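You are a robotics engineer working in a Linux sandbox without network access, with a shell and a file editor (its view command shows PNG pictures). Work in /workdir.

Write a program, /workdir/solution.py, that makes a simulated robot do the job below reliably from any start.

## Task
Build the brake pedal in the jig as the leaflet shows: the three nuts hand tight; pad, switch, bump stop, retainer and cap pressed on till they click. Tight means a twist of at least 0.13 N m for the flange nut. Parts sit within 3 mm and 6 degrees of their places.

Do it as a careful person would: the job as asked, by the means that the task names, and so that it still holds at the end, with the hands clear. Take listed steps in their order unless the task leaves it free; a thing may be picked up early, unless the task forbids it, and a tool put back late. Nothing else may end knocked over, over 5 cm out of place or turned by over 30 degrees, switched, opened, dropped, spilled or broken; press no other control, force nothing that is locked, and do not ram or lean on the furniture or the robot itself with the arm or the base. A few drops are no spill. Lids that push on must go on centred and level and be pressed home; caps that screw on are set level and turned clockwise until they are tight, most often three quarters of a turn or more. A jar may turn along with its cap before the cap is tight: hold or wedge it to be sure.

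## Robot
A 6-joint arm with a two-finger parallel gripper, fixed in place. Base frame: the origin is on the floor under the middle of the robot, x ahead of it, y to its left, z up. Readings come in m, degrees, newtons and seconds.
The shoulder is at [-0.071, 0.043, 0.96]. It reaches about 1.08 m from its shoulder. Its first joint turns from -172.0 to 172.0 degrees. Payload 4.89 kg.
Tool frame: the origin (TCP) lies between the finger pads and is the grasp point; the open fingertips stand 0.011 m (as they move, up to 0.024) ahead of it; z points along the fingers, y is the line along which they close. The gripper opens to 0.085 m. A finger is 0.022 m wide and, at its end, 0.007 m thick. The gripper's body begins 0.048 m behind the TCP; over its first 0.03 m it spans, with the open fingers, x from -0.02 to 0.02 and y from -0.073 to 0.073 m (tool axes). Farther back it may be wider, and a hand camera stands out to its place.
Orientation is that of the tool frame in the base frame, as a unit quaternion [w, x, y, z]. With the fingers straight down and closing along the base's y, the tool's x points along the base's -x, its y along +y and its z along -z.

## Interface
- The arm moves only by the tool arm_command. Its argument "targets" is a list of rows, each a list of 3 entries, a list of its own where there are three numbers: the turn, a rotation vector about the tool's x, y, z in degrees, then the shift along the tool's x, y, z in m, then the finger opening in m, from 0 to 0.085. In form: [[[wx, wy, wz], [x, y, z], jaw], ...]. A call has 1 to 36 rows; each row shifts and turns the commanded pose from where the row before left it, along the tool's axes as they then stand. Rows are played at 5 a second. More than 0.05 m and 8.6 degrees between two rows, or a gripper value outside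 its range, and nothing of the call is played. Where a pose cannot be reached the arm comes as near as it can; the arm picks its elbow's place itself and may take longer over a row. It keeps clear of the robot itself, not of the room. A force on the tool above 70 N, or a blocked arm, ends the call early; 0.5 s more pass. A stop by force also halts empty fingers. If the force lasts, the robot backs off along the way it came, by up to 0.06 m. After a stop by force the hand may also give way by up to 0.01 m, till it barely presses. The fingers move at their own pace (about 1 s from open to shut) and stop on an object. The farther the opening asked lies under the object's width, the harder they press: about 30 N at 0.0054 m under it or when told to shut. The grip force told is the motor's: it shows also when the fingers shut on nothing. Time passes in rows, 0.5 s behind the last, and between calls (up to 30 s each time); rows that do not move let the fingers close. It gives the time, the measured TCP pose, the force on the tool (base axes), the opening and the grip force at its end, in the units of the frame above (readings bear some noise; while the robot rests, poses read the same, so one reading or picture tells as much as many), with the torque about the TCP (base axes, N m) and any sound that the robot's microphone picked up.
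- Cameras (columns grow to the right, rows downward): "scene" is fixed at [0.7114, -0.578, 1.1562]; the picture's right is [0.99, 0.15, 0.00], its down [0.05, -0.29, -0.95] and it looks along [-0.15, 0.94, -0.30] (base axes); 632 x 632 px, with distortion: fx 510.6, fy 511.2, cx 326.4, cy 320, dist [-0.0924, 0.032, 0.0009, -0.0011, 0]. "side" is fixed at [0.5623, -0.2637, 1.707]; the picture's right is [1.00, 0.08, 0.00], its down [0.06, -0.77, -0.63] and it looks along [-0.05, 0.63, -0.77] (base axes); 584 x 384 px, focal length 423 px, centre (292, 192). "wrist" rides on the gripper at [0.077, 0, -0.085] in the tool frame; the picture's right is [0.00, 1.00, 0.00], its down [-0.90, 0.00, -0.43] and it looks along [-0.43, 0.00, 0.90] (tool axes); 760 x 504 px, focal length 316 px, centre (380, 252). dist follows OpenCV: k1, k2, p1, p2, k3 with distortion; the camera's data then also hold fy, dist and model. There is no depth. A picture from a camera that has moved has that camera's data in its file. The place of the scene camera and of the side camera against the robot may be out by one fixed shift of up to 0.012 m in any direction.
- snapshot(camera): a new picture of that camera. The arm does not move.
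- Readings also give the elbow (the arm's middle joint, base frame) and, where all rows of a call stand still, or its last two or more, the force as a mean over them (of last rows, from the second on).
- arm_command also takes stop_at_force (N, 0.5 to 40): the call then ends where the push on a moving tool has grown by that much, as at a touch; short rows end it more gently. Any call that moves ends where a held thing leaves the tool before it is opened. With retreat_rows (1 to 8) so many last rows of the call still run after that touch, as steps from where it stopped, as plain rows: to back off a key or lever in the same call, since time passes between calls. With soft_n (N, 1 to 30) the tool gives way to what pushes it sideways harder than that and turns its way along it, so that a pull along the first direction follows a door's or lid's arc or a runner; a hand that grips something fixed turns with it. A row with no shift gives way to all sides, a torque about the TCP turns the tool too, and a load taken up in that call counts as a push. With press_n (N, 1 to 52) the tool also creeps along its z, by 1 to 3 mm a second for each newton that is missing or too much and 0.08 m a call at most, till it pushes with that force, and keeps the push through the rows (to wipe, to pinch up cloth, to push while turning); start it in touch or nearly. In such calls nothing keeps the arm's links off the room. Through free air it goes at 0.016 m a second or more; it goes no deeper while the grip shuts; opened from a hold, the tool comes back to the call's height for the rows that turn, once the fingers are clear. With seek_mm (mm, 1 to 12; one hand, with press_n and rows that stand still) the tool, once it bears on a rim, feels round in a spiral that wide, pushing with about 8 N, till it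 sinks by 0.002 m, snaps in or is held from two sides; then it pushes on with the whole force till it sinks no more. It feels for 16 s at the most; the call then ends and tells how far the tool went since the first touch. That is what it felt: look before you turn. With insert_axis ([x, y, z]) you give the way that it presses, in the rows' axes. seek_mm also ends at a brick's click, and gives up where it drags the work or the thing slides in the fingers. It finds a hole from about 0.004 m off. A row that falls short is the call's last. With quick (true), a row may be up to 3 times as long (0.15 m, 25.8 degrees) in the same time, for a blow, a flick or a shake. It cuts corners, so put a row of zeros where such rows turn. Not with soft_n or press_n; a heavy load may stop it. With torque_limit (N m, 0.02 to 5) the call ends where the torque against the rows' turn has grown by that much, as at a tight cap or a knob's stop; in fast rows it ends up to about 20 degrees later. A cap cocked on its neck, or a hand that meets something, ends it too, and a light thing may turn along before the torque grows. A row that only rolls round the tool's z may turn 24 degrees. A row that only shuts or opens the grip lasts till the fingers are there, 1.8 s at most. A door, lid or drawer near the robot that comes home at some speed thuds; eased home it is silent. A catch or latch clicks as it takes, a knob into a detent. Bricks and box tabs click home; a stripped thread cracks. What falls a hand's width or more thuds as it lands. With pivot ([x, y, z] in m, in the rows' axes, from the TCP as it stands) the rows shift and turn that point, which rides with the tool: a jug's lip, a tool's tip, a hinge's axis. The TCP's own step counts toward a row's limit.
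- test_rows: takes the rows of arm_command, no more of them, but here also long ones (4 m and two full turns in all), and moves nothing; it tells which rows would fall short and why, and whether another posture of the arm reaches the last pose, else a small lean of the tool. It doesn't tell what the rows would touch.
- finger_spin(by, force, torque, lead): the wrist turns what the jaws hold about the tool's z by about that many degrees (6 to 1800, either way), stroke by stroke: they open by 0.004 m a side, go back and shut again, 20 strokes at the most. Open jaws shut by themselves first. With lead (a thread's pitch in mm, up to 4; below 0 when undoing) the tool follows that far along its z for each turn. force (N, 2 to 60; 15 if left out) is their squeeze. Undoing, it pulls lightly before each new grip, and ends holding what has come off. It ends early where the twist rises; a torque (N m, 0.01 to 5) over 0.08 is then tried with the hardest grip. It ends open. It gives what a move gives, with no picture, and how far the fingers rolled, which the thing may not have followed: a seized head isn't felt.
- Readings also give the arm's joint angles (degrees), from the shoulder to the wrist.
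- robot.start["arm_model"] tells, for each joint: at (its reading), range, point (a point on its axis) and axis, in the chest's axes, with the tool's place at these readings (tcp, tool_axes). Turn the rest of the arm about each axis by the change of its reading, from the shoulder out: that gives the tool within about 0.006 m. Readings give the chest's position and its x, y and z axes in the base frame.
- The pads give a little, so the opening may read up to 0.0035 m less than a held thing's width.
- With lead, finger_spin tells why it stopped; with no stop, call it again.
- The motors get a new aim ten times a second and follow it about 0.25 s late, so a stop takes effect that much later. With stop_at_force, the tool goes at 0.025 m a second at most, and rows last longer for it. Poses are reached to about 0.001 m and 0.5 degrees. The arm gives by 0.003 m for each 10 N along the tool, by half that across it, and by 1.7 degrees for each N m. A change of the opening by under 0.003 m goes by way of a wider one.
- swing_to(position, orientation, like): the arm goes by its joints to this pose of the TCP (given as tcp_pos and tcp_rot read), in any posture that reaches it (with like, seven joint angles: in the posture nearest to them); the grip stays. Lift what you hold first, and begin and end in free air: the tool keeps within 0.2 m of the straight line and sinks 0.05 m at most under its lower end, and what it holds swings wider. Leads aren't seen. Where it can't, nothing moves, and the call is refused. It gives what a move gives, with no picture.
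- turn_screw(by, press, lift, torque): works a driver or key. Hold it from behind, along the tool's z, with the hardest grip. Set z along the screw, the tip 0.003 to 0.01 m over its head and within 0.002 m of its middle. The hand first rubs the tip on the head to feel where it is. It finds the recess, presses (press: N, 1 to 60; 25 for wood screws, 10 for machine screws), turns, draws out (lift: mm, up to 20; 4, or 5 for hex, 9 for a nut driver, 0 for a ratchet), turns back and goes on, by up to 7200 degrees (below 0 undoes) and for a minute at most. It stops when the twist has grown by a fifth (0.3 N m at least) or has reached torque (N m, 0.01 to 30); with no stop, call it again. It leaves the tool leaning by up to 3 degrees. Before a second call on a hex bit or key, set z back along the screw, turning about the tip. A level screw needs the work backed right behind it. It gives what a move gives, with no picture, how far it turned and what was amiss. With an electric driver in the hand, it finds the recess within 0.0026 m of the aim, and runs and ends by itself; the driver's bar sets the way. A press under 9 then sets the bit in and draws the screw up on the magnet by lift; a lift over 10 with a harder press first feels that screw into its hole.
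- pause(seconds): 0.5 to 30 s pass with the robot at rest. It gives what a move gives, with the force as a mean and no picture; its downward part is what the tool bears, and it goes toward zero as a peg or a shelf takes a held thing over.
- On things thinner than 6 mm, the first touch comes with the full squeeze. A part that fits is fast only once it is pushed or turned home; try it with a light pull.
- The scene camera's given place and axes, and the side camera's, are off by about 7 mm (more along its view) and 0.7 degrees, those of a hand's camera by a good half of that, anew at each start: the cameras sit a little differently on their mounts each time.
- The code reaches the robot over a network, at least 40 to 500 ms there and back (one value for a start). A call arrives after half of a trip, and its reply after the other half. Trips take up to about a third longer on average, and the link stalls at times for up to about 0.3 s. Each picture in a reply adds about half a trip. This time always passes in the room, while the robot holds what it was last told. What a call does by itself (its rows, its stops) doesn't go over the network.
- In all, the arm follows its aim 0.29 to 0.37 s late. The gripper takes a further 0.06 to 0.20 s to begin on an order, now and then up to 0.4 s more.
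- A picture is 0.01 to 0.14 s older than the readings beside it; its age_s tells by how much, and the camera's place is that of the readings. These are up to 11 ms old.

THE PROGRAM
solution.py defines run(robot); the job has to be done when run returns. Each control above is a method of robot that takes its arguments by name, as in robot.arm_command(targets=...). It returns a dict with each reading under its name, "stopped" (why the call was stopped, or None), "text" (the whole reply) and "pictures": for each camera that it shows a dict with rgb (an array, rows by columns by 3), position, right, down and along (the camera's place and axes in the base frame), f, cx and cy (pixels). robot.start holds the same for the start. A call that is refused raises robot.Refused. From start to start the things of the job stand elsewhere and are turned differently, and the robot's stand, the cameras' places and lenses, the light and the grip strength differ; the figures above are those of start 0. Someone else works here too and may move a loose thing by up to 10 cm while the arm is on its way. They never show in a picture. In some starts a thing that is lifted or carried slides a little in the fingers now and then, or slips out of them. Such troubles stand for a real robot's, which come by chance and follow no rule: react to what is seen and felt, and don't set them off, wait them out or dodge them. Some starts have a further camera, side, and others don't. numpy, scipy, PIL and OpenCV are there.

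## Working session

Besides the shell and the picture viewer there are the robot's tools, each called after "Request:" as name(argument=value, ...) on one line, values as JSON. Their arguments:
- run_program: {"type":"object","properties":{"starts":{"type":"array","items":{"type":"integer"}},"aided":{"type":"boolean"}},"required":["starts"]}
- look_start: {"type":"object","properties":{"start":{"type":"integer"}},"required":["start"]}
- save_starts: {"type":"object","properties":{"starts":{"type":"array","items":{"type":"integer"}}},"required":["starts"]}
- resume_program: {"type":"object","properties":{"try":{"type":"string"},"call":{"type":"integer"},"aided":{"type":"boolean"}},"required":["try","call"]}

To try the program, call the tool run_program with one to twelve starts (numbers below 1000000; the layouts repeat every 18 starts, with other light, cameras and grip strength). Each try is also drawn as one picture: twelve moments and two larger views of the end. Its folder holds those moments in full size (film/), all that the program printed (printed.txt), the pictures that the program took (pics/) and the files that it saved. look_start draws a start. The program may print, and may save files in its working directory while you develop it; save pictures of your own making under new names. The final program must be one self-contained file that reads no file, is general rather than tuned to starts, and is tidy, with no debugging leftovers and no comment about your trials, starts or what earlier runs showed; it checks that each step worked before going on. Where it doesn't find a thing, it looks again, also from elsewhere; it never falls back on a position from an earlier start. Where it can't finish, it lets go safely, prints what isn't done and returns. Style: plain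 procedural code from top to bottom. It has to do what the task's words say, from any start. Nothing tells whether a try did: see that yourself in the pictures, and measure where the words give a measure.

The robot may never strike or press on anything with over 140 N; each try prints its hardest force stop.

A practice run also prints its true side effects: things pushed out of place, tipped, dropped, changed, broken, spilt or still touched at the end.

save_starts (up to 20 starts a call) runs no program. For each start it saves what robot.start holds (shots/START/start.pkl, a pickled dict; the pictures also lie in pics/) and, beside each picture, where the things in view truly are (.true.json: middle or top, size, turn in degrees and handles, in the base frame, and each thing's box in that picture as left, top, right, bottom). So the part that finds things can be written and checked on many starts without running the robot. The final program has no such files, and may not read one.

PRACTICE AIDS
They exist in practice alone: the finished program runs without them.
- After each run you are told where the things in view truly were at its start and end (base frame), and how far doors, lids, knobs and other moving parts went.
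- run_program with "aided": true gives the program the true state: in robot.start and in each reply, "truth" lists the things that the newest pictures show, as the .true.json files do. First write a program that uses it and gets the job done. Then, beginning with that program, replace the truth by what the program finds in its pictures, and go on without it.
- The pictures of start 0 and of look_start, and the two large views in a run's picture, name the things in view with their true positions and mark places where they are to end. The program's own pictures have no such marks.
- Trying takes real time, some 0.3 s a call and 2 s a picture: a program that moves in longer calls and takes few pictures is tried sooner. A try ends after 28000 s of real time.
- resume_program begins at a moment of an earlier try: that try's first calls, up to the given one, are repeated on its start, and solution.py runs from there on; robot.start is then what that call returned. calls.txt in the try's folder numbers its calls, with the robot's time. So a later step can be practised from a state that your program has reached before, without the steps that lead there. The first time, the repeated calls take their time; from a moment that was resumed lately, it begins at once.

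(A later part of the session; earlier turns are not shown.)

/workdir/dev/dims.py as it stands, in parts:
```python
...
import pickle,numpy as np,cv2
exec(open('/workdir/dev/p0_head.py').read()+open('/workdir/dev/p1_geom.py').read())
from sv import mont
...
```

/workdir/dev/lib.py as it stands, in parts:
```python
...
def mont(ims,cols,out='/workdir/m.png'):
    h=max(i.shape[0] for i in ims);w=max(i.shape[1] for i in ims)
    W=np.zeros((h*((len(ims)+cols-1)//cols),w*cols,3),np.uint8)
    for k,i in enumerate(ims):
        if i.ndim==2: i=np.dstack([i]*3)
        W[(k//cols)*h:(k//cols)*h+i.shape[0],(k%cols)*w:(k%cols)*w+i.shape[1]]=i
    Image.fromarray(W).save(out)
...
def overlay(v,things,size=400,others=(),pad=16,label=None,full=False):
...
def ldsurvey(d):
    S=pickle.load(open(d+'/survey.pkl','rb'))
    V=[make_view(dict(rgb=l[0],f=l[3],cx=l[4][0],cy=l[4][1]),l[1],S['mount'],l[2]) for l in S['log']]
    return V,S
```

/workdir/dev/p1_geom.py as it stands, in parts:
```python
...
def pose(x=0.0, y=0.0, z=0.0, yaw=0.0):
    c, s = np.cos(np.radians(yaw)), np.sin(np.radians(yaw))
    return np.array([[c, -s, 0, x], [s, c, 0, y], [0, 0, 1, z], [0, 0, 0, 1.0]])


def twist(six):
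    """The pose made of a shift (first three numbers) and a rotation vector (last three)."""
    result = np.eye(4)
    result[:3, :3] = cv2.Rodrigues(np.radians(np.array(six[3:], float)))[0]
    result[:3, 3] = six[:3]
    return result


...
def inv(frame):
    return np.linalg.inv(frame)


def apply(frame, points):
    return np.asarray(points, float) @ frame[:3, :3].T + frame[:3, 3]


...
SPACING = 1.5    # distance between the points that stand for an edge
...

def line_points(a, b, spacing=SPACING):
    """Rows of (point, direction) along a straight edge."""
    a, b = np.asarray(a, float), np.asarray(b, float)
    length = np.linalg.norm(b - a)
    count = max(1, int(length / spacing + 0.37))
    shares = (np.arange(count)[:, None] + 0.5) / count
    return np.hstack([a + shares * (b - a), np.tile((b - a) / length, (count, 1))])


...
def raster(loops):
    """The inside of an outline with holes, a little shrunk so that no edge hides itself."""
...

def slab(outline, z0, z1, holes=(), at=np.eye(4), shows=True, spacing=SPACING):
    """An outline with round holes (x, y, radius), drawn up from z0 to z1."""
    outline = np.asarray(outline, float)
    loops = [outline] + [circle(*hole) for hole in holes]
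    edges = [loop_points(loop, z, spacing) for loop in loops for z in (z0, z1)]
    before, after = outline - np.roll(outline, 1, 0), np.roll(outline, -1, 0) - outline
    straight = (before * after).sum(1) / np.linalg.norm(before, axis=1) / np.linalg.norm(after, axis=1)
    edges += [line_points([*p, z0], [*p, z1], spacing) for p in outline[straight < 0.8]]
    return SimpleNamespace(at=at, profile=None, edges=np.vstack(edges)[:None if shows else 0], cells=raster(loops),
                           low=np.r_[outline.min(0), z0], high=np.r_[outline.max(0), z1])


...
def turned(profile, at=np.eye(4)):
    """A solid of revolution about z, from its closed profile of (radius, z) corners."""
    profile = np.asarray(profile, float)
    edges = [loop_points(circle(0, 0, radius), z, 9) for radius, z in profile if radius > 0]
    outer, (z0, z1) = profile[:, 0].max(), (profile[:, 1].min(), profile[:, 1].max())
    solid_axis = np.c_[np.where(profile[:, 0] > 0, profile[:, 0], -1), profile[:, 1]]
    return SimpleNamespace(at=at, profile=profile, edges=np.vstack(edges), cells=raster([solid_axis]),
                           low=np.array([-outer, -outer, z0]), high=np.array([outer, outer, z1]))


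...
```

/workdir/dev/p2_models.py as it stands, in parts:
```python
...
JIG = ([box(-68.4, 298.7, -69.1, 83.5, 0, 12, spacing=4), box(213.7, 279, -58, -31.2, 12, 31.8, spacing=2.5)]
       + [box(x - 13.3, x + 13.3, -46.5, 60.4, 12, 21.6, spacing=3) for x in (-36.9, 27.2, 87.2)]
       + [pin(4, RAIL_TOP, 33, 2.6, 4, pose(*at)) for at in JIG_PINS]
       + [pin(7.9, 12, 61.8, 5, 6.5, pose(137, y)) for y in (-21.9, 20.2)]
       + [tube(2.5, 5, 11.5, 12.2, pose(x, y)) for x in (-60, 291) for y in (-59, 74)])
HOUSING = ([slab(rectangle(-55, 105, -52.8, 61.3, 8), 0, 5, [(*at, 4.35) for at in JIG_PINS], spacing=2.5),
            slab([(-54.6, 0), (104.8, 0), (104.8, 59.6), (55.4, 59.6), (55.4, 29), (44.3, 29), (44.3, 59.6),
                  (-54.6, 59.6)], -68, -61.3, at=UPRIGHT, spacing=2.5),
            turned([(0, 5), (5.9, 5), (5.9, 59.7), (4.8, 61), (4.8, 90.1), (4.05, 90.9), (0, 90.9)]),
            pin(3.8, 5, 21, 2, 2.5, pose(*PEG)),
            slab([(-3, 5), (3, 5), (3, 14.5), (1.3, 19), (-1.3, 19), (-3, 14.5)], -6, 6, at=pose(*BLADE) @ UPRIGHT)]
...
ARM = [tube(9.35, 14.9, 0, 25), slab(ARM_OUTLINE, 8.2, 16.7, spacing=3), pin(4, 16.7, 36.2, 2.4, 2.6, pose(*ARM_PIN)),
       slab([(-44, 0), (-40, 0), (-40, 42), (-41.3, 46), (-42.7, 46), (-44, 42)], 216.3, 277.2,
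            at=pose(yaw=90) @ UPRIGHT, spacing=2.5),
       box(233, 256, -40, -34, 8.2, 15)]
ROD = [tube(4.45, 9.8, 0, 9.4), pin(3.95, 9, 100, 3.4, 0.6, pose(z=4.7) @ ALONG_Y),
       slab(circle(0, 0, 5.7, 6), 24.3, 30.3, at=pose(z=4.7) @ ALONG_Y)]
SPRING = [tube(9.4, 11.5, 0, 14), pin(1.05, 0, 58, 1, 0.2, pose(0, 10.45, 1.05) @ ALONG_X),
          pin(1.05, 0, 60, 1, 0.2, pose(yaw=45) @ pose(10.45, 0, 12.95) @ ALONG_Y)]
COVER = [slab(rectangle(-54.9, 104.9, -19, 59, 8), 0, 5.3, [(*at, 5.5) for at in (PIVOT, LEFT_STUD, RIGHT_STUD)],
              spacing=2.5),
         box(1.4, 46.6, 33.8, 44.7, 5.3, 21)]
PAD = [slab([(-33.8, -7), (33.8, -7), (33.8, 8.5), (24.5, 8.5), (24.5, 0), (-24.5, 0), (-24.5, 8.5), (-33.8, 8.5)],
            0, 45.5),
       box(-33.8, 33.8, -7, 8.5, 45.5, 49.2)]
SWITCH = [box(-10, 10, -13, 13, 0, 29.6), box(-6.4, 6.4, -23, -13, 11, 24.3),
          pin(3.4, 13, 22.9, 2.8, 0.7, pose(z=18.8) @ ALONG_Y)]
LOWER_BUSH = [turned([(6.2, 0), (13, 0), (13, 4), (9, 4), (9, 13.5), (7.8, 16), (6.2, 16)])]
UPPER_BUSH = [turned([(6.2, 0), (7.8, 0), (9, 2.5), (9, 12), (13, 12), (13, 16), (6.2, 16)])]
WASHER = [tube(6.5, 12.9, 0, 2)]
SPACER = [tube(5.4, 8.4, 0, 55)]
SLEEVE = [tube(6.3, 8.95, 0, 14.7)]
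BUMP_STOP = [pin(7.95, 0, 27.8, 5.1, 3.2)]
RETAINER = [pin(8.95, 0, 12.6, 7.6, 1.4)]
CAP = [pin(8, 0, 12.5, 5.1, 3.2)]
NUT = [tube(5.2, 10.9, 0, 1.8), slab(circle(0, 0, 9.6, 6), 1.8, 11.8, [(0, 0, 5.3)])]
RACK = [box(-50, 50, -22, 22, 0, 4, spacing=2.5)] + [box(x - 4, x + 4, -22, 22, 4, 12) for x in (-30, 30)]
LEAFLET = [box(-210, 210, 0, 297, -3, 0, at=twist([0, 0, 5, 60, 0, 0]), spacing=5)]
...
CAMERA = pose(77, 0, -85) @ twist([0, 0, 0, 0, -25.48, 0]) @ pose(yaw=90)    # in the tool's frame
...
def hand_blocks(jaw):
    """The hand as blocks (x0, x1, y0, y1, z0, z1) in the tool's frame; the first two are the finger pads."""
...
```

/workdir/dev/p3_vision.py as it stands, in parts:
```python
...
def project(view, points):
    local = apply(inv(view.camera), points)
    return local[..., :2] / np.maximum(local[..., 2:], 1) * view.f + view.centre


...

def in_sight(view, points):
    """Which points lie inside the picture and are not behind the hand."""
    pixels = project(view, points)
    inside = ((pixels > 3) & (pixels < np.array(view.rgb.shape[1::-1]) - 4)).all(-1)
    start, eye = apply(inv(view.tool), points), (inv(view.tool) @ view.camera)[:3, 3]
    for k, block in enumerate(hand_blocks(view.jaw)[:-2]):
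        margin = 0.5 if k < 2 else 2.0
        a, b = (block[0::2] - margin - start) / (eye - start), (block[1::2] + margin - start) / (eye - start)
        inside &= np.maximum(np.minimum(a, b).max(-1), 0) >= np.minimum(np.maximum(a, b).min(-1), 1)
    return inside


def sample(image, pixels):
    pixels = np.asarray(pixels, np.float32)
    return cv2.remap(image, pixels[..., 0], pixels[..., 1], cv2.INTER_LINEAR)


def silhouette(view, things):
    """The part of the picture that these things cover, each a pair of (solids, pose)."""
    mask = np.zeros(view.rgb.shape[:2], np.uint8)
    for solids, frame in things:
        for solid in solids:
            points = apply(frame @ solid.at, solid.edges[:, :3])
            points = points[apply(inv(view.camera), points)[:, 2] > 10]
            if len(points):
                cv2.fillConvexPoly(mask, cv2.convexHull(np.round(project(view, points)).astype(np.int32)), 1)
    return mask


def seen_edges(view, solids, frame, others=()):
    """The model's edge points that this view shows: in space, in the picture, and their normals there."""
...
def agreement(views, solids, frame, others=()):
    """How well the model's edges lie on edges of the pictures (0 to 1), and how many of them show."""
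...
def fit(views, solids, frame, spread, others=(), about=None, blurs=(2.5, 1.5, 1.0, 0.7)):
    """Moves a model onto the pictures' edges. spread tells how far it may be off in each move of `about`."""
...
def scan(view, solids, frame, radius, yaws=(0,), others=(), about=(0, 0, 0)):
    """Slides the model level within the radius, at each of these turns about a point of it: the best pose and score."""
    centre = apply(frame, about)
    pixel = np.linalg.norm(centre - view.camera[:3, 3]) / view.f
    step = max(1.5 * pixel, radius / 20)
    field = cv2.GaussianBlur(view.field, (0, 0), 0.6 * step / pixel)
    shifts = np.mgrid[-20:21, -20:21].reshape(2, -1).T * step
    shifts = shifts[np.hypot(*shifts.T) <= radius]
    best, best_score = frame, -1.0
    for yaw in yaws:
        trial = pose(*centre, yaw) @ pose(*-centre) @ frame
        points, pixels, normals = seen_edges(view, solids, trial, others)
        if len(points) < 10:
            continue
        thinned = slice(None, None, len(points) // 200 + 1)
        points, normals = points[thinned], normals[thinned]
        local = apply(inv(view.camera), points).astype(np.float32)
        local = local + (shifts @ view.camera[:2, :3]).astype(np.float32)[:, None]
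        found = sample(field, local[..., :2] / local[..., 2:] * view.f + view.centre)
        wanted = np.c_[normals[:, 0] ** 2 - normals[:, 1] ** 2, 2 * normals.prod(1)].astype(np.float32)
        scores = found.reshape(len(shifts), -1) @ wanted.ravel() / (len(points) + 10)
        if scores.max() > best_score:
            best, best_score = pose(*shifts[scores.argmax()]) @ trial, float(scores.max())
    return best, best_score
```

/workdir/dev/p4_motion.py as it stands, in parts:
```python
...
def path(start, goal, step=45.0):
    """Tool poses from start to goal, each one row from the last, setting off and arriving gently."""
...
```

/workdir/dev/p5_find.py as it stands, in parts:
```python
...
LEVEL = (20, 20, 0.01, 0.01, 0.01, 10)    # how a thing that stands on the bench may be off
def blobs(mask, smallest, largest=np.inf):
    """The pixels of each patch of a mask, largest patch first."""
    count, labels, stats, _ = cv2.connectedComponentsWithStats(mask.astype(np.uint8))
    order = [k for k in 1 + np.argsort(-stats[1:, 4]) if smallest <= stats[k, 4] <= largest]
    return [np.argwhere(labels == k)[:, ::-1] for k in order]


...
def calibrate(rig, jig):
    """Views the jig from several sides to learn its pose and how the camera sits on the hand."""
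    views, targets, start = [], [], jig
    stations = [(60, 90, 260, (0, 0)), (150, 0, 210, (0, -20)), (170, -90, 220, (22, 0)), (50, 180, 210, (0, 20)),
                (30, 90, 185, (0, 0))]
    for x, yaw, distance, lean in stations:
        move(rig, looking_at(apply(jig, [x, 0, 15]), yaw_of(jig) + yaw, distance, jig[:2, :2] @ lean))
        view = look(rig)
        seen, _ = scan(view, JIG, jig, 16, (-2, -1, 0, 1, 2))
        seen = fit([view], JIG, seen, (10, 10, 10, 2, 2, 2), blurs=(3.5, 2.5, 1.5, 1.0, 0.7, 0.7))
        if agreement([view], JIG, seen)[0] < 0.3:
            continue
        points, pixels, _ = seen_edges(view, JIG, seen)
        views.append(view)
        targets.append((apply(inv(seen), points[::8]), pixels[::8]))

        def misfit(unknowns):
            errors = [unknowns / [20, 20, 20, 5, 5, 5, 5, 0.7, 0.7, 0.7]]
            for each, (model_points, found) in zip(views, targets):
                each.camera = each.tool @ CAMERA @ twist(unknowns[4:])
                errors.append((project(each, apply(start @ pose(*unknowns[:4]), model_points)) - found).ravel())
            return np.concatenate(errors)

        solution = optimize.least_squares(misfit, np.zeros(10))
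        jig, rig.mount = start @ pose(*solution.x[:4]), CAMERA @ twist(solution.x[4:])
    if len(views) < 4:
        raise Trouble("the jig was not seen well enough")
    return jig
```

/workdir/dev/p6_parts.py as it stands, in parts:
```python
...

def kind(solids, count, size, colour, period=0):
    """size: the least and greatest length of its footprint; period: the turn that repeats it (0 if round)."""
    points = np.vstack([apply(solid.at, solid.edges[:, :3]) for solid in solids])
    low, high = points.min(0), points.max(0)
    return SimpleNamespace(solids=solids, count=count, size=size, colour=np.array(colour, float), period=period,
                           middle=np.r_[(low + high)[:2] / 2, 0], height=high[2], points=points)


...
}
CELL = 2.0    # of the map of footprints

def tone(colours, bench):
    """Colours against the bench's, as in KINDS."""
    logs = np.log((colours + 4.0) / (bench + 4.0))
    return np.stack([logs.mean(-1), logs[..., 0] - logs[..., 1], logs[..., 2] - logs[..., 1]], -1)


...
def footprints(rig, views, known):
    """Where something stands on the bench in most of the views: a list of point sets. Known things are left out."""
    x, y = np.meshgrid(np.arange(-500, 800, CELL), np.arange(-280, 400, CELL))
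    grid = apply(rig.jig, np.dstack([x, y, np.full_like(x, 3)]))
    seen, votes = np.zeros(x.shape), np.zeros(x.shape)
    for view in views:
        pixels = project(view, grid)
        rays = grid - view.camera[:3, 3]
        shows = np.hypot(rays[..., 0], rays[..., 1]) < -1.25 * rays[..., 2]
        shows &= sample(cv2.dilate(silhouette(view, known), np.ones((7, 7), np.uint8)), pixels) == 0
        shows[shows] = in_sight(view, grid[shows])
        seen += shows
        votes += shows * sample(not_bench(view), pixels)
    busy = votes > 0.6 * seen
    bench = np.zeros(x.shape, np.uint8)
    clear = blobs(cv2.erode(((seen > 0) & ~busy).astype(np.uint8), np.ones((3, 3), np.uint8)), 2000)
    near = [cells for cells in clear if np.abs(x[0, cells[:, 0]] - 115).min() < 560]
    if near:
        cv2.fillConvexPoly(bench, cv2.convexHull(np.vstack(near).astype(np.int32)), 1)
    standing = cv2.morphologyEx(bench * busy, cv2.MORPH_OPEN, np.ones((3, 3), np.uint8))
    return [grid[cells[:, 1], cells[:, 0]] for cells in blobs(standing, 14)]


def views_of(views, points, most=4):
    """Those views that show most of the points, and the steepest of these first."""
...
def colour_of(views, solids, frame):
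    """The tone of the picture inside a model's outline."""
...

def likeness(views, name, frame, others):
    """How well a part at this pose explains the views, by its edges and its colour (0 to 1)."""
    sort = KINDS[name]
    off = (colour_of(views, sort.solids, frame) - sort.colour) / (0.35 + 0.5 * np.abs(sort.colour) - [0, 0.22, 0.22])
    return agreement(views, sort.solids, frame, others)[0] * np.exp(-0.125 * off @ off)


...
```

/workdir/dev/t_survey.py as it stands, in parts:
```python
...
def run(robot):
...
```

View /workdir/m.png

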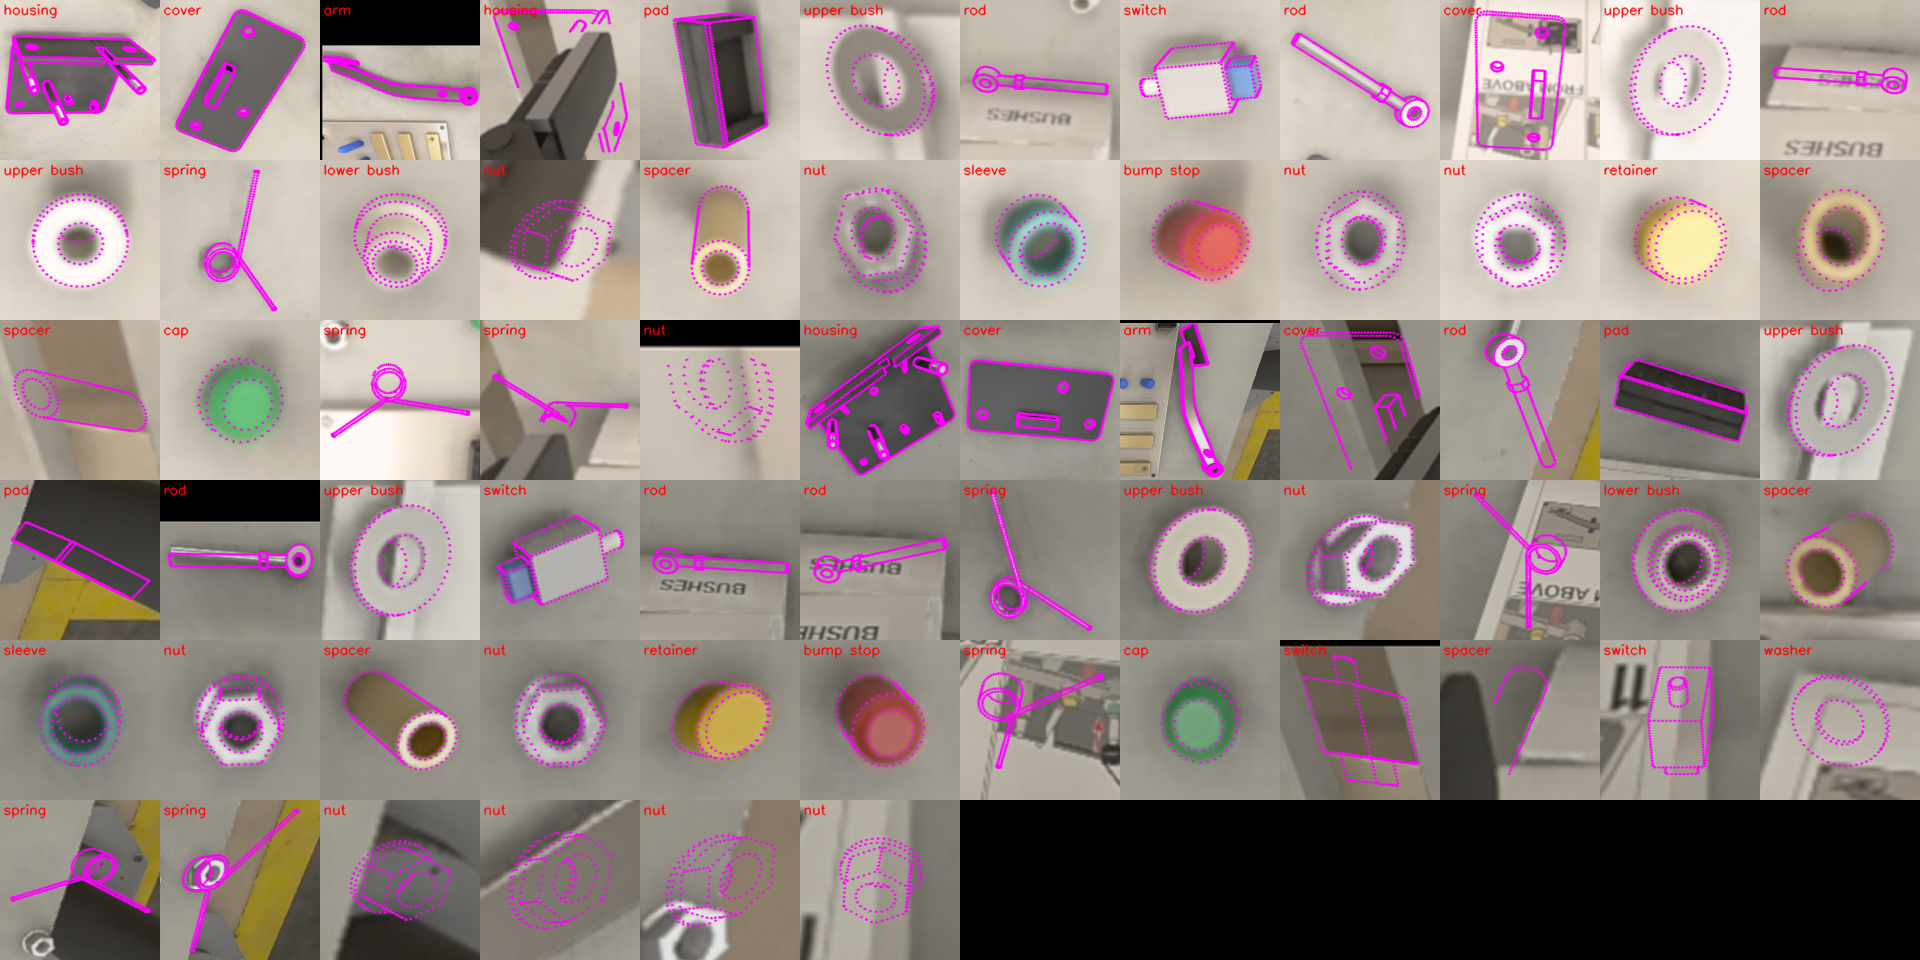

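```bash
cd /workdir/dev; python - <<'E'
s=open('p6_parts.py').read()
a=s.index('def kind(');b=s.index('CELL = 2.0')
s=s[:a]+'''def kind(solids, count, size, colour, period=0, middle=(0, 0)):
    """size: the least and greatest length of its footprint; period: the turn that repeats it (0 if it is round)."""
    points = np.vstack([apply(solid.at, solid.edges[:, :3]) for solid in solids])
    return SimpleNamespace(solids=solids, count=count, size=size, colour=np.array(colour, float), period=period,
                           middle=np.array([*middle, 0.0]), points=points, height=points[:, 2].max())


# Colours are given against the bench's: the log of brightness, of red over green and of blue over green.
KINDS = {
    "housing": kind(HOUSING, 1, (130, 420), (-1.05, 0, 0.06), 360, (25, 8)),
    "cover": kind(COVER, 1, (130, 420), (-0.95, 0, 0.06), 360, (25, 20)),
    "arm": kind(ARM, 1, (130, 420), (-0.5, 0.03, -0.03), 360, (131, -18)),
    "rack": kind(RACK, 1, (40, 200), (0.15, 0, 0.02), 180),
    "rod": kind(ROD, 1, (60, 200), (-0.2, 0, 0.03), 360, (0, 45)),
    "pad": kind(PAD, 1, (50, 200), (-1.4, 0, 0), 360),
    "switch": kind(SWITCH, 1, (20, 100), (0, 0, 0.04), 360),
    "spring": kind(SPRING, 1, (14, 120), (-0.15, 0, 0.03), 360),
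    "spacer": kind(SPACER, 2, (10, 110), (-0.45, 0.15, -0.36)),
    "bump stop": kind(BUMP_STOP, 1, (10, 90), (-0.8, 1.0, -0.07)),
    "retainer": kind(RETAINER, 1, (10, 90), (-0.27, 0.17, -1.0)),
    "sleeve": kind(SLEEVE, 1, (10, 90), (-0.8, -0.55, 0)),
    "cap": kind(CAP, 1, (10, 90), (-0.6, -0.78, -0.5)),
    "lower bush": kind(LOWER_BUSH, 1, (14, 80), (0, 0, -0.05)),
    "upper bush": kind(UPPER_BUSH, 1, (14, 80), (0.28, 0, 0)),
    "nut": kind(NUT, 3, (12, 80), (-0.18, 0, 0.04), 60),
    "washer": kind(WASHER, 2, (14, 80), (0, 0, 0.03)),
}
'''+s[b:]
s=s.replace('''    busy = votes > 0.6 * seen
    bench = np.zeros(x.shape, np.uint8)
    clear = blobs(cv2.erode(((seen > 0) & ~busy).astype(np.uint8), np.ones((3, 3), np.uint8)), 2000)
    near = [cells for cells in clear if np.abs(x[0, cells[:, 0]] - 115).min() < 560]
    if near:
        cv2.fillConvexPoly(bench, cv2.convexHull(np.vstack(near).astype(np.int32)), 1)
    standing = cv2.morphologyEx(bench * busy, cv2.MORPH_OPEN, np.ones((3, 3), np.uint8))
''','''    busy = (seen > 1) & (votes > 0.6 * seen)
    bench = np.zeros(x.shape, np.uint8)
    for cells in blobs(cv2.erode(((seen > 1) & (votes == 0)).astype(np.uint8), np.ones((3, 3), np.uint8)), 1500):
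        if np.abs(x[0, cells[:, 0]] - 115).min() < 560:
            bench[cells[:, 1], cells[:, 0]] = 1
    if bench.any():
        cv2.fillConvexPoly(bench, cv2.convexHull(cv2.findNonZero(bench)), 1)
    standing = cv2.morphologyEx(bench * busy, cv2.MORPH_OPEN, np.ones((3, 3), np.uint8))
''')
s=s.replace("np.arange(-280, 400, CELL)","np.arange(-260, 340, CELL)")
a=s.index('def likeness(')
s=s[:a]+'''def colour_match(name, colour):
    wanted = KINDS[name].colour
    off = (colour - wanted) / (np.array([0.35, 0.1, 0.1]) + 0.4 * np.abs(wanted))
    return np.exp(-0.125 * off @ off)


def likeness(views, name, frame, others):
    """How well a part at this pose explains the views, by its edges and its colour (0 to 1)."""
    solids = KINDS[name].solids
    return agreement(views, solids, frame, others)[0] * colour_match(name, colour_of(views, solids, frame))


def match(views, name, centre, radius, others):
    """The pose near the centre at which a part of this kind, standing upright, fits the views best, and how well."""
    sort = KINDS[name]
    span = np.linalg.norm(sort.points - sort.middle, axis=1).max()
    yaws = np.arange(0, sort.period or 1, np.clip(250 / span, 4, 15))
    best, best_score = None, -1.0
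    for view in views[:2]:
        frame, _ = scan(view, sort.solids, pose(*centre - sort.middle), radius, yaws, about=sort.middle)
        frame = fit(views, sort.solids, frame, LEVEL, others, about=frame @ pose(*sort.middle))
        score = likeness(views, name, frame, others)
        if score > best_score:
            best, best_score = frame, score
        if not 0.2 < score < 0.55:
            break
    return best, best_score


def things(rig, but=None):
    """All that is known to stand on the bench or in the jig, as pairs of (solids, pose)."""
    known = [(KINDS[part.name].solids, part.frame) for part in rig.parts if part is not but and part.frame is not None]
    return [(JIG, rig.jig), (LEAFLET, rig.leaflet), *known]


def identify(rig, views, parts):
    """Gives those of the parts a pose that the views show standing on the bench."""
    known = things(rig)
    offers = []
    for points in footprints(rig, views, known):
        (x, y), radius = cv2.minEnclosingCircle(points[:, :2].astype(np.float32))
        points = points[::len(points) // 60 + 1] + [0, 0, 3]
        best = views_of(views, points)
        colour = np.median(np.vstack([tone(sample(view.rgb, project(view, points)[None])[0], view.bench)
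                                      for view in best]), 0)
        for name in {part.name for part in parts}:
            smallest, largest = KINDS[name].size
            if len(best) > 1 and smallest <= 2 * radius <= largest and colour_match(name, colour) > 0.5:
                reach = {"rack": 45, "spring": radius}.get(name, max(10, 0.6 * radius))
                offers.append((*match(best, name, np.array([x, y, rig.jig[2, 3]]), reach, known), name))
    taken = []
    for frame, score, name in sorted(offers, key=lambda offer: (offer[2] != "rack", -offer[1])):
        waiting = [part for part in parts if part.name == name and part.frame is None]
        outline = cv2.convexHull(apply(frame, KINDS[name].points)[:, :2].astype(np.float32))
        centre = apply(frame, KINDS[name].middle)[:2]
        free = all(cv2.pointPolygonTest(other, centre, False) < 0 and np.hypot(*centre - at) > 12 for other, at in taken)
        if score > 0.3 and waiting and free:
            waiting[0].frame, waiting[0].score = frame, score
            taken.append((outline if name not in ("arm", "spring") else outline[:1], centre))
'''
open('p6_parts.py','w').write(s)

s=open('p3_vision.py').read()
a=s.index('    for k, block in enumerate(hand_blocks');b=s.index('def sample(')
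s=s[:a]+'''    blocks = hand_blocks(view.jaw)[:-2]
    margins = np.where(np.arange(len(blocks)) < 2, 0.5, 2.0)[:, None]
    start = start[..., None, :]
    a, b = (blocks[:, 0::2] - margins - start) / (eye - start), (blocks[:, 1::2] + margins - start) / (eye - start)
    return inside & (np.maximum(np.minimum(a, b).max(-1), 0) >= np.minimum(np.maximum(a, b).min(-1), 1)).all(-1)


'''+s[b:]
open('p3_vision.py','w').write(s)

s=open('p1_geom.py').read()
s=s.replace('''    for solids, frame in things:
        for solid in solids:
            back = inv(frame @ solid.at)
''','''    if not len(points):
        return result
    middle = points.mean(0)
    size, sight = np.linalg.norm(points - middle, axis=1).max(), eye - middle
    for solids, frame in things:
        for solid in solids:
            centre = apply(frame, solid.centre) - middle
            if np.linalg.norm(centre - np.clip(centre @ sight / (sight @ sight), 0, 1) * sight) > size + solid.size:
                continue
            back = inv(frame @ solid.at)
''')
s=s.replace('''def slab(outline''','''def make_solid(at, profile, edges, loops, low, high):
    return SimpleNamespace(at=at, profile=profile, edges=np.vstack(edges), cells=raster(loops), low=low, high=high,
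                           centre=apply(at, (low + high) / 2), size=np.linalg.norm(high - low) / 2)


def slab(outline''')
s=s.replace(', shows=True, spacing=SPACING',', spacing=SPACING')
s=s.replace('''    return SimpleNamespace(at=at, profile=None, edges=np.vstack(edges)[:None if shows else 0], cells=raster(loops),
                           low=np.r_[outline.min(0), z0], high=np.r_[outline.max(0), z1])
''','''    return make_solid(at, None, edges, loops, np.r_[outline.min(0), z0], np.r_[outline.max(0), z1])
''')
s=s.replace('''    return SimpleNamespace(at=at, profile=profile, edges=np.vstack(edges), cells=raster([solid_axis]),
                           low=np.array([-outer, -outer, z0]), high=np.array([outer, outer, z1]))
''','''    return make_solid(at, profile, edges, [solid_axis], np.array([-outer, -outer, z0]), np.array([outer, outer, z1]))
''')
open('p1_geom.py','w').write(s)
E
cd ..; cat > dev/c7.py <<'E'
import sys; sys.path.insert(0,'/workdir/dev')
from lib import *
np.set_printoptions(suppress=True,linewidth=170,precision=2)
TN={'pedal housing':'housing','bare pedal arm':'arm','thrust washer':'washer','flanged bush':'bush','spacer tube':'spacer','push rod':'rod','spring sleeve':'sleeve','return spring':'spring','housing cover':'cover','ribbed pad':'pad','rod retainer':'retainer','bump stop':'bump stop','stop lamp switch':'switch'}
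def job(d):
    V,S=ldsurvey(d);jig=S['jig'];v=V[1];t=time.time()
    f,sc=scan(v,LEAFLET,jig@pose(115,230,0),150,range(-16,17,2))
    f,sc2=scan(v,LEAFLET,f,20,(-1,0,1))
    rig=SimpleNamespace(jig=jig,leaflet=f,parts=[SimpleNamespace(name=n,frame=None) for n,k in KINDS.items() for _ in range(k.count)])
    identify(rig,V[2:],[p for p in rig.parts if p.name!='washer'])
    print(d,round(time.time()-t),' '.join(f"{p.name[:5]}:{p.score:.2f}" if p.frame is not None else p.name.upper()+'??' for p in rig.parts if p.name!='washer'),flush=True)
    pickle.dump(dict(leaflet=f,parts=rig.parts),open(d+'/found.pkl','wb'))
    ims=[]
    for p in rig.parts:
        if p.name=='washer':continue
        if p.frame is None: ims.append(np.zeros((100,100,3),np.uint8));continue
        ims.append(overlay(views_of(V[2:],apply(p.frame,KINDS[p.name].points[::10]))[0],[(KINDS[p.name].solids,p.frame)],100))
    return ims
if __name__=='__main__':
    from multiprocessing import Pool
    cv2.setNumThreads(1)
    mont(sum(Pool(2).map(job,sys.argv[1:]),[]),19)
E
OMP_NUM_THREADS=1 python dev/c7.py runs/00[89]_*
```

```text
runs/009_start1 63 housi:0.57 cover:0.71 arm:0.52 rack:0.47 rod:0.47 pad:0.46 switc:0.56 sprin:0.37 space:0.71 space:0.67 bump :0.66 retai:0.67 sleev:0.59 cap:0.68 lower:0.53 upper:0.64 nut:0.51 nut:0.48 nut:0.45
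runs/008_start2 64 housi:0.64 cover:0.71 arm:0.61 rack:0.78 rod:0.50 pad:0.49 switc:0.57 sprin:0.47 space:0.74 space:0.70 bump :0.77 retai:0.71 sleev:0.72 cap:0.68 lower:0.62 upper:0.69 nut:0.54 nut:0.50 nut:0.48
runs/009_start10 55 housi:0.71 cover:0.73 arm:0.68 rack:0.48 rod:0.55 pad:0.59 switc:0.63 sprin:0.51 space:0.81 space:0.76 bump :0.81 retai:0.71 sleev:0.73 cap:0.76 lower:0.76 upper:0.78 nut:0.60 nut:0.55 nut:0.53
runs/008_start5 66 housi:0.71 cover:0.76 arm:0.67 rack:0.48 rod:0.51 pad:0.59 switc:0.61 sprin:0.49 space:0.79 space:0.79 bump :0.76 retai:0.66 sleev:0.76 cap:0.76 lower:0.74 upper:0.79 nut:0.64 nut:0.56 nut:0.54
runs/009_start11 63 housi:0.67 cover:0.76 ARM?? rack:0.48 rod:0.50 pad:0.53 switc:0.59 sprin:0.59 space:0.86 space:0.81 bump :0.79 retai:0.62 sleev:0.72 cap:0.79 lower:0.65 upper:0.80 nut:0.67 nut:0.58 nut:0.48
runs/009_start13 72 housi:0.65 cover:0.74 arm:0.62 rack:0.40 rod:0.52 pad:0.50 switc:0.55 sprin:0.55 space:0.69 space:0.67 bump :0.68 retai:0.64 sleev:0.59 cap:0.66 lower:0.58 upper:0.57 nut:0.58 nut:0.53 nut:0.44
runs/009_start12 47 housi:0.57 cover:0.63 arm:0.57 rack:0.46 rod:0.50 pad:0.53 switc:0.60 sprin:0.37 space:0.71 space:0.70 bump :0.68 retai:0.65 sleev:0.53 cap:0.66 lower:0.56 upper:0.68 nut:0.49 nut:0.46 nut:0.43
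runs/009_start14 48 housi:0.74 cover:0.75 arm:0.67 rack:0.46 rod:0.55 pad:0.59 switc:0.63 sprin:0.49 space:0.80 space:0.79 bump :0.78 retai:0.78 sleev:0.69 cap:0.81 lower:0.65 upper:0.78 nut:0.57 nut:0.57 nut:0.55
runs/009_start17 50 housi:0.63 cover:0.71 arm:0.65 rack:0.52 rod:0.50 pad:0.52 switc:0.55 sprin:0.56 space:0.82 space:0.78 bump :0.78 retai:0.71 sleev:0.70 cap:0.73 lower:0.62 upper:0.70 nut:0.54 nut:0.53 nut:0.52
runs/009_start7 63 housi:0.53 cover:0.65 arm:0.49 rack:0.42 rod:0.49 pad:0.50 switc:0.54 sprin:0.40 space:0.58 space:0.51 bump :0.43 retai:0.47 sleev:0.52 cap:0.56 lower:0.59 upper:0.48 nut:0.48 nut:0.47 nut:0.44
runs/009_start6 62 housi:0.64 cover:0.73 arm:0.66 rack:0.49 rod:0.52 pad:0.53 switc:0.55 sprin:0.48 space:0.79 space:0.78 bump :0.70 retai:0.70 sleev:0.70 cap:0.71 lower:0.66 upper:0.68 nut:0.51 nut:0.47 nut:0.43
```

View /workdir/m.png

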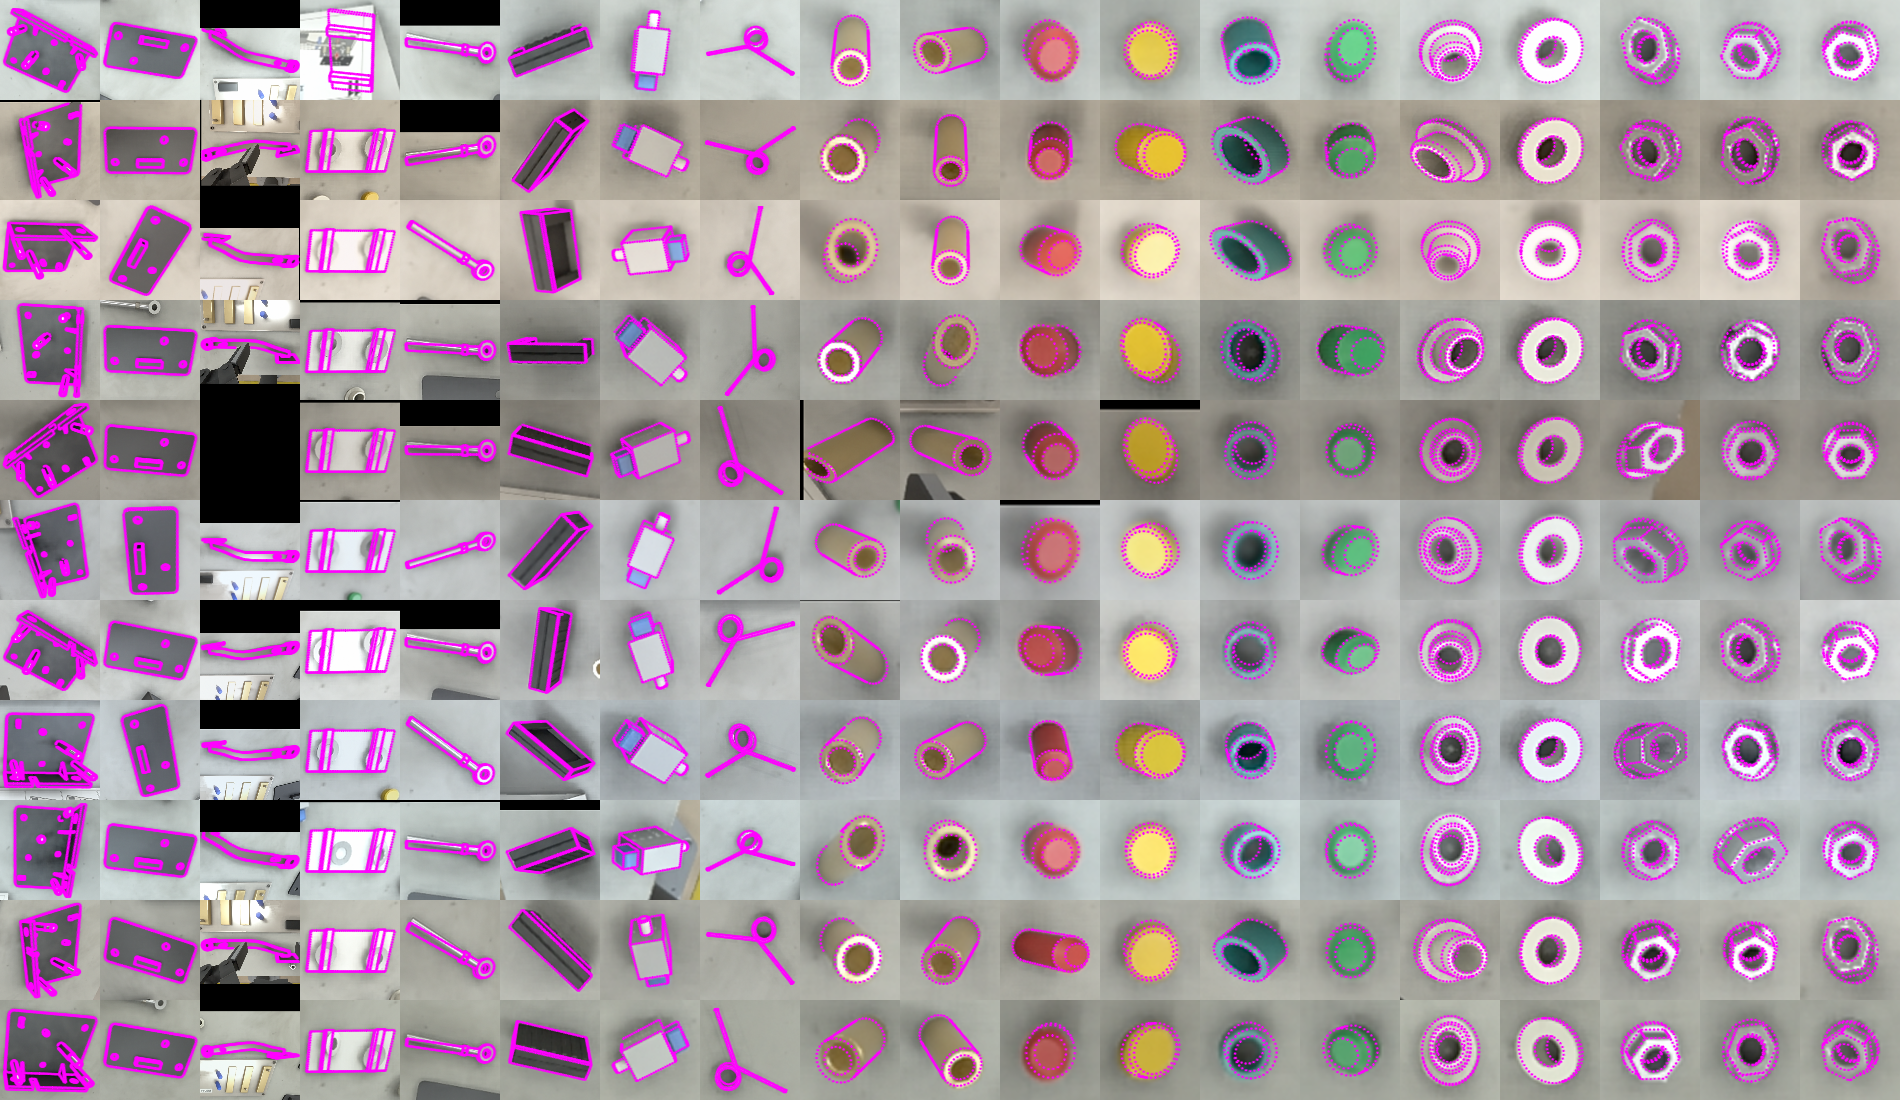

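```bash
cd /workdir; cat > dev/c8.py <<'E'
import sys; sys.path.insert(0,'/workdir/dev')
from lib import *
import cProfile,pstats
d='runs/009_start11'
V,S=ldsurvey(d);jig=S['jig'];f=pickle.load(open(d+'/found.pkl','rb'))['leaflet']
rig=SimpleNamespace(jig=jig,leaflet=f,parts=[SimpleNamespace(name=n,frame=None) for n,k in KINDS.items() for _ in range(k.count)])
F=footprints(rig,V[2:],things(rig))
print([(apply(inv(jig),P).mean(0)[:2].round().tolist(),round(2*cv2.minEnclosingCircle(P[:,:2].astype(np.float32))[1])) for P in F])
cProfile.run("identify(rig,V[2:],[p for p in rig.parts if p.name!='washer'])",'/tmp/prof')
pstats.Stats('/tmp/prof').sort_stats('cumtime').print_stats(16)
E
OMP_NUM_THREADS=1 python dev/c8.py | cut -c1-900 | grep -v '^$'
```

```text
[([-220.0, 146.0], 208), ([-209.0, -58.0], 177), ([168.0, -94.0], 149), ([224.0, 166.0], 82), ([-27.0, -187.0], 85), ([356.0, -156.0], 54), ([-155.0, -180.0], 113), ([408.0, 125.0], 49), ([425.0, -155.0], 53), ([568.0, 126.0], 45), ([379.0, -89.0], 34), ([338.0, 291.0], 99), ([578.0, -6.0], 29), ([83.0, 174.0], 37), ([537.0, -75.0], 29), ([501.0, 32.0], 28), ([358.0, 20.0], 28), ([262.0, -86.0], 27), ([458.0, -72.0], 27), ([574.0, -190.0], 26), ([357.0, 59.0], 23), ([425.0, -213.0], 26), ([330.0, 228.0], 16), ([332.0, 211.0], 11)]
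Tue Dec 22 06:31:07 2026    /tmp/prof
         8584568 function calls in 58.825 seconds
   Ordered by: cumulative time
   List reduced from 240 to 16 due to restriction <16>
   ncalls  tottime  percall  cumtime  percall filename:lineno(function)
        1    0.000    0.000   58.825   58.825 {built-in method builtins.exec}
        1    0.000    0.000   58.825   58.825 <string>:1(<module>)
        1    0.005    0.005   58.825   58.825 /workdir/dev/p6_parts.py:129(identify)
      138    0.011    0.000   55.243    0.400 /workdir/dev/p6_parts.py:106(match)
      178   16.703    0.094   37.922    0.213 /workdir/dev/p3_vision.py:157(scan)
     8174    0.716    0.000   24.295    0.003 /workdir/dev/p3_vision.py:74(seen_edges)
     9224    5.688    0.001   15.828    0.002 /workdir/dev/p3_vision.py:45(in_sight)
   192799   11.468    0.000   11.468    0.000 {method 'reduce' of 'numpy.ufunc' objects}
      178    0.061    0.000   10.825    0.061 /workdir/dev/p3_vision.py:136(fit)
     8174    3.985    0.000    9.020    0.001 /workdir/dev/p1_geom.py:160(hidden)
      178    0.002    0.000    6.473    0.036 /workdir/dev/p6_parts.py:100(likeness)
    48315    0.049    0.000    5.287    0.000 {method 'max' of 'numpy.ndarray' objects}
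    15546    0.060    0.000    5.119    0.000 /workdir/dev/p3_vision.py:57(sample)
    33748    0.029    0.000    4.866    0.000 {method 'min' of 'numpy.ndarray' objects}
```

```bash
cd /workdir/dev; python - <<'E'
s=open('p3_vision.py').read()
a=s.index('def in_sight(');b=s.index('def sample(')
s=s[:a]+'''def in_sight(view, points):
    """Which points lie inside the picture and are not behind the hand."""
    pixels = project(view, points)
    inside = ((pixels > 3) & (pixels < np.array(view.rgb.shape[1::-1]) - 4)).all(1)
    start, eye = apply(inv(view.tool), points).T[:, None], (inv(view.tool) @ view.camera)[:3, 3, None, None]
    blocks = hand_blocks(view.jaw)[:-2].T[..., None]
    margins = np.where(np.arange(blocks.shape[1]) < 2, 0.5, 2.0)[:, None]
    a, b = (blocks[0::2] - margins - start) / (eye - start), (blocks[1::2] + margins - start) / (eye - start)
    return inside & (np.maximum(np.minimum(a, b).max(0), 0) >= np.minimum(np.maximum(a, b).min(0), 1)).all(0)


'''+s[b:]
s=s.replace('''        local = apply(inv(view.camera), points).astype(np.float32)
        local = local + (shifts @ view.camera[:2, :3]).astype(np.float32)[:, None]
        found = sample(field, local[..., :2] / local[..., 2:] * view.f + view.centre)
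''','''        u, v, w = (apply(inv(view.camera), points) @ lens).T.astype(np.float32)[:, None] + slides
        found = cv2.remap(field, u / w, v / w, cv2.INTER_LINEAR)
''')
s=s.replace('''    best, best_score = frame, -1.0
    for yaw in yaws:''','''    lens = np.array([[view.f, 0, 0], [0, view.f, 0], [*view.centre, 1]])
    slides = (shifts @ view.camera[:2, :3] @ lens).T.astype(np.float32)[..., None]
    best, best_score = frame, -1.0
    for yaw in yaws:''')
s=s.replace("    return best, best_score\n","    return best\n").replace(": the best pose and score.",", to where it fits best.")
open('p3_vision.py','w').write(s)
s=open('p5_find.py').read()
s=s.replace("frame, _ = scan(","frame = scan(").replace("seen, _ = scan(","seen = scan(")
open('p5_find.py','w').write(s)
s=open('p6_parts.py').read()
s=s.replace('''    yaws = np.arange(0, sort.period or 1, np.clip(250 / span, 4, 15))
''','''    turn = np.clip(250 / span, 4, 15)
''')
s=s.replace('''        frame, _ = scan(view, sort.solids, pose(*centre - sort.middle), radius, yaws, about=sort.middle)
''','''        frame = scan(view, sort.solids, pose(*centre - sort.middle), radius, np.arange(0, sort.period or 1, turn),
                     about=sort.middle)
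        if sort.period:
            frame = scan(view, sort.solids, frame, 3 + radius / 10, np.arange(-3, 4) * turn / 4, about=sort.middle)
''')
s=s.replace('''    return agreement(views, solids, frame, others)[0] * colour_match(name, colour_of(views, solids, frame))
''','''    score, shown = agreement(views, solids, frame, others)
    share = shown / max(sum(len(seen_edges(view, solids, frame)[0]) for view in views), 1)
    return score * min(1, 1.6 * share) * colour_match(name, colour_of(views, solids, frame))
''')
s=s.replace('kind(ARM, 1, (130, 420)','kind(ARM, 1, (70, 420)')
s=s.replace('{"rack": 45, "spring": radius}','{"rack": 45, "spring": radius, "arm": max(40, 160 - radius)}')
open('p6_parts.py','w').write(s)
s=open('c7.py').read()
s=s.replace("f,sc=scan","f=scan").replace("f,sc2=scan","f=scan")
open('c7.py','w').write(s)
E
cd ..; OMP_NUM_THREADS=1 python dev/c7.py runs/008_start2 runs/009_start11 runs/009_start7 runs/009_start13
```

```text
runs/008_start2 50 housi:0.64 cover:0.71 arm:0.61 rack:0.43 rod:0.50 pad:0.49 switc:0.57 sprin:0.47 space:0.74 space:0.70 bump :0.77 retai:0.71 sleev:0.72 cap:0.68 lower:0.62 upper:0.69 nut:0.53 nut:0.50 nut:0.48
runs/009_start11 56 housi:0.67 cover:0.76 arm:0.61 rack:0.48 rod:0.50 pad:0.53 switc:0.59 sprin:0.59 space:0.86 space:0.81 bump :0.79 retai:0.62 sleev:0.72 cap:0.79 lower:0.65 upper:0.80 nut:0.67 nut:0.58 nut:0.48
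runs/009_start7 62 housi:0.53 cover:0.65 arm:0.49 rack:0.42 rod:0.49 pad:0.50 switc:0.54 sprin:0.40 space:0.58 space:0.51 bump :0.43 retai:0.47 sleev:0.52 cap:0.56 lower:0.59 upper:0.48 nut:0.49 nut:0.47 nut:0.45
runs/009_start13 67 housi:0.65 cover:0.74 arm:0.62 rack:0.40 rod:0.52 pad:0.50 switc:0.55 sprin:0.55 space:0.69 space:0.67 bump :0.68 retai:0.64 sleev:0.59 cap:0.66 lower:0.58 upper:0.57 nut:0.58 nut:0.53 nut:0.44
```

```bash
cd /workdir; cat > dev/c9.py <<'E'
import sys; sys.path.insert(0,'/workdir/dev')
from lib import *
mount=CAMERA@twist([3.4,3.69,0.56,-0.536,0.223,0.063])
ims=[]
import json
print([t for t in json.load(open('shots/4/pics/000_scene.true.json')) if 'pad' in str(t)] if 0 else '')
for k in range(4):
    r,p=pickle.load(open(f'runs/004_start4/pad_{k}.pkl','rb'))
    im=p['rgb'];d=cv2.GaussianBlur(im,(0,0),6).mean(2)[:260,200:560];y,x=np.unravel_index(d.argmin(),d.shape);x+=200
    c=im[max(0,y-110):y+110,x-110:x+110]
    ims.append(cv2.resize((255*(c/255.)**0.45).astype(np.uint8),None,fx=2,fy=2,interpolation=cv2.INTER_CUBIC))
mont(ims,4,'/workdir/m2.png')
E
python dev/c9.py
```

```text
(no output)
```

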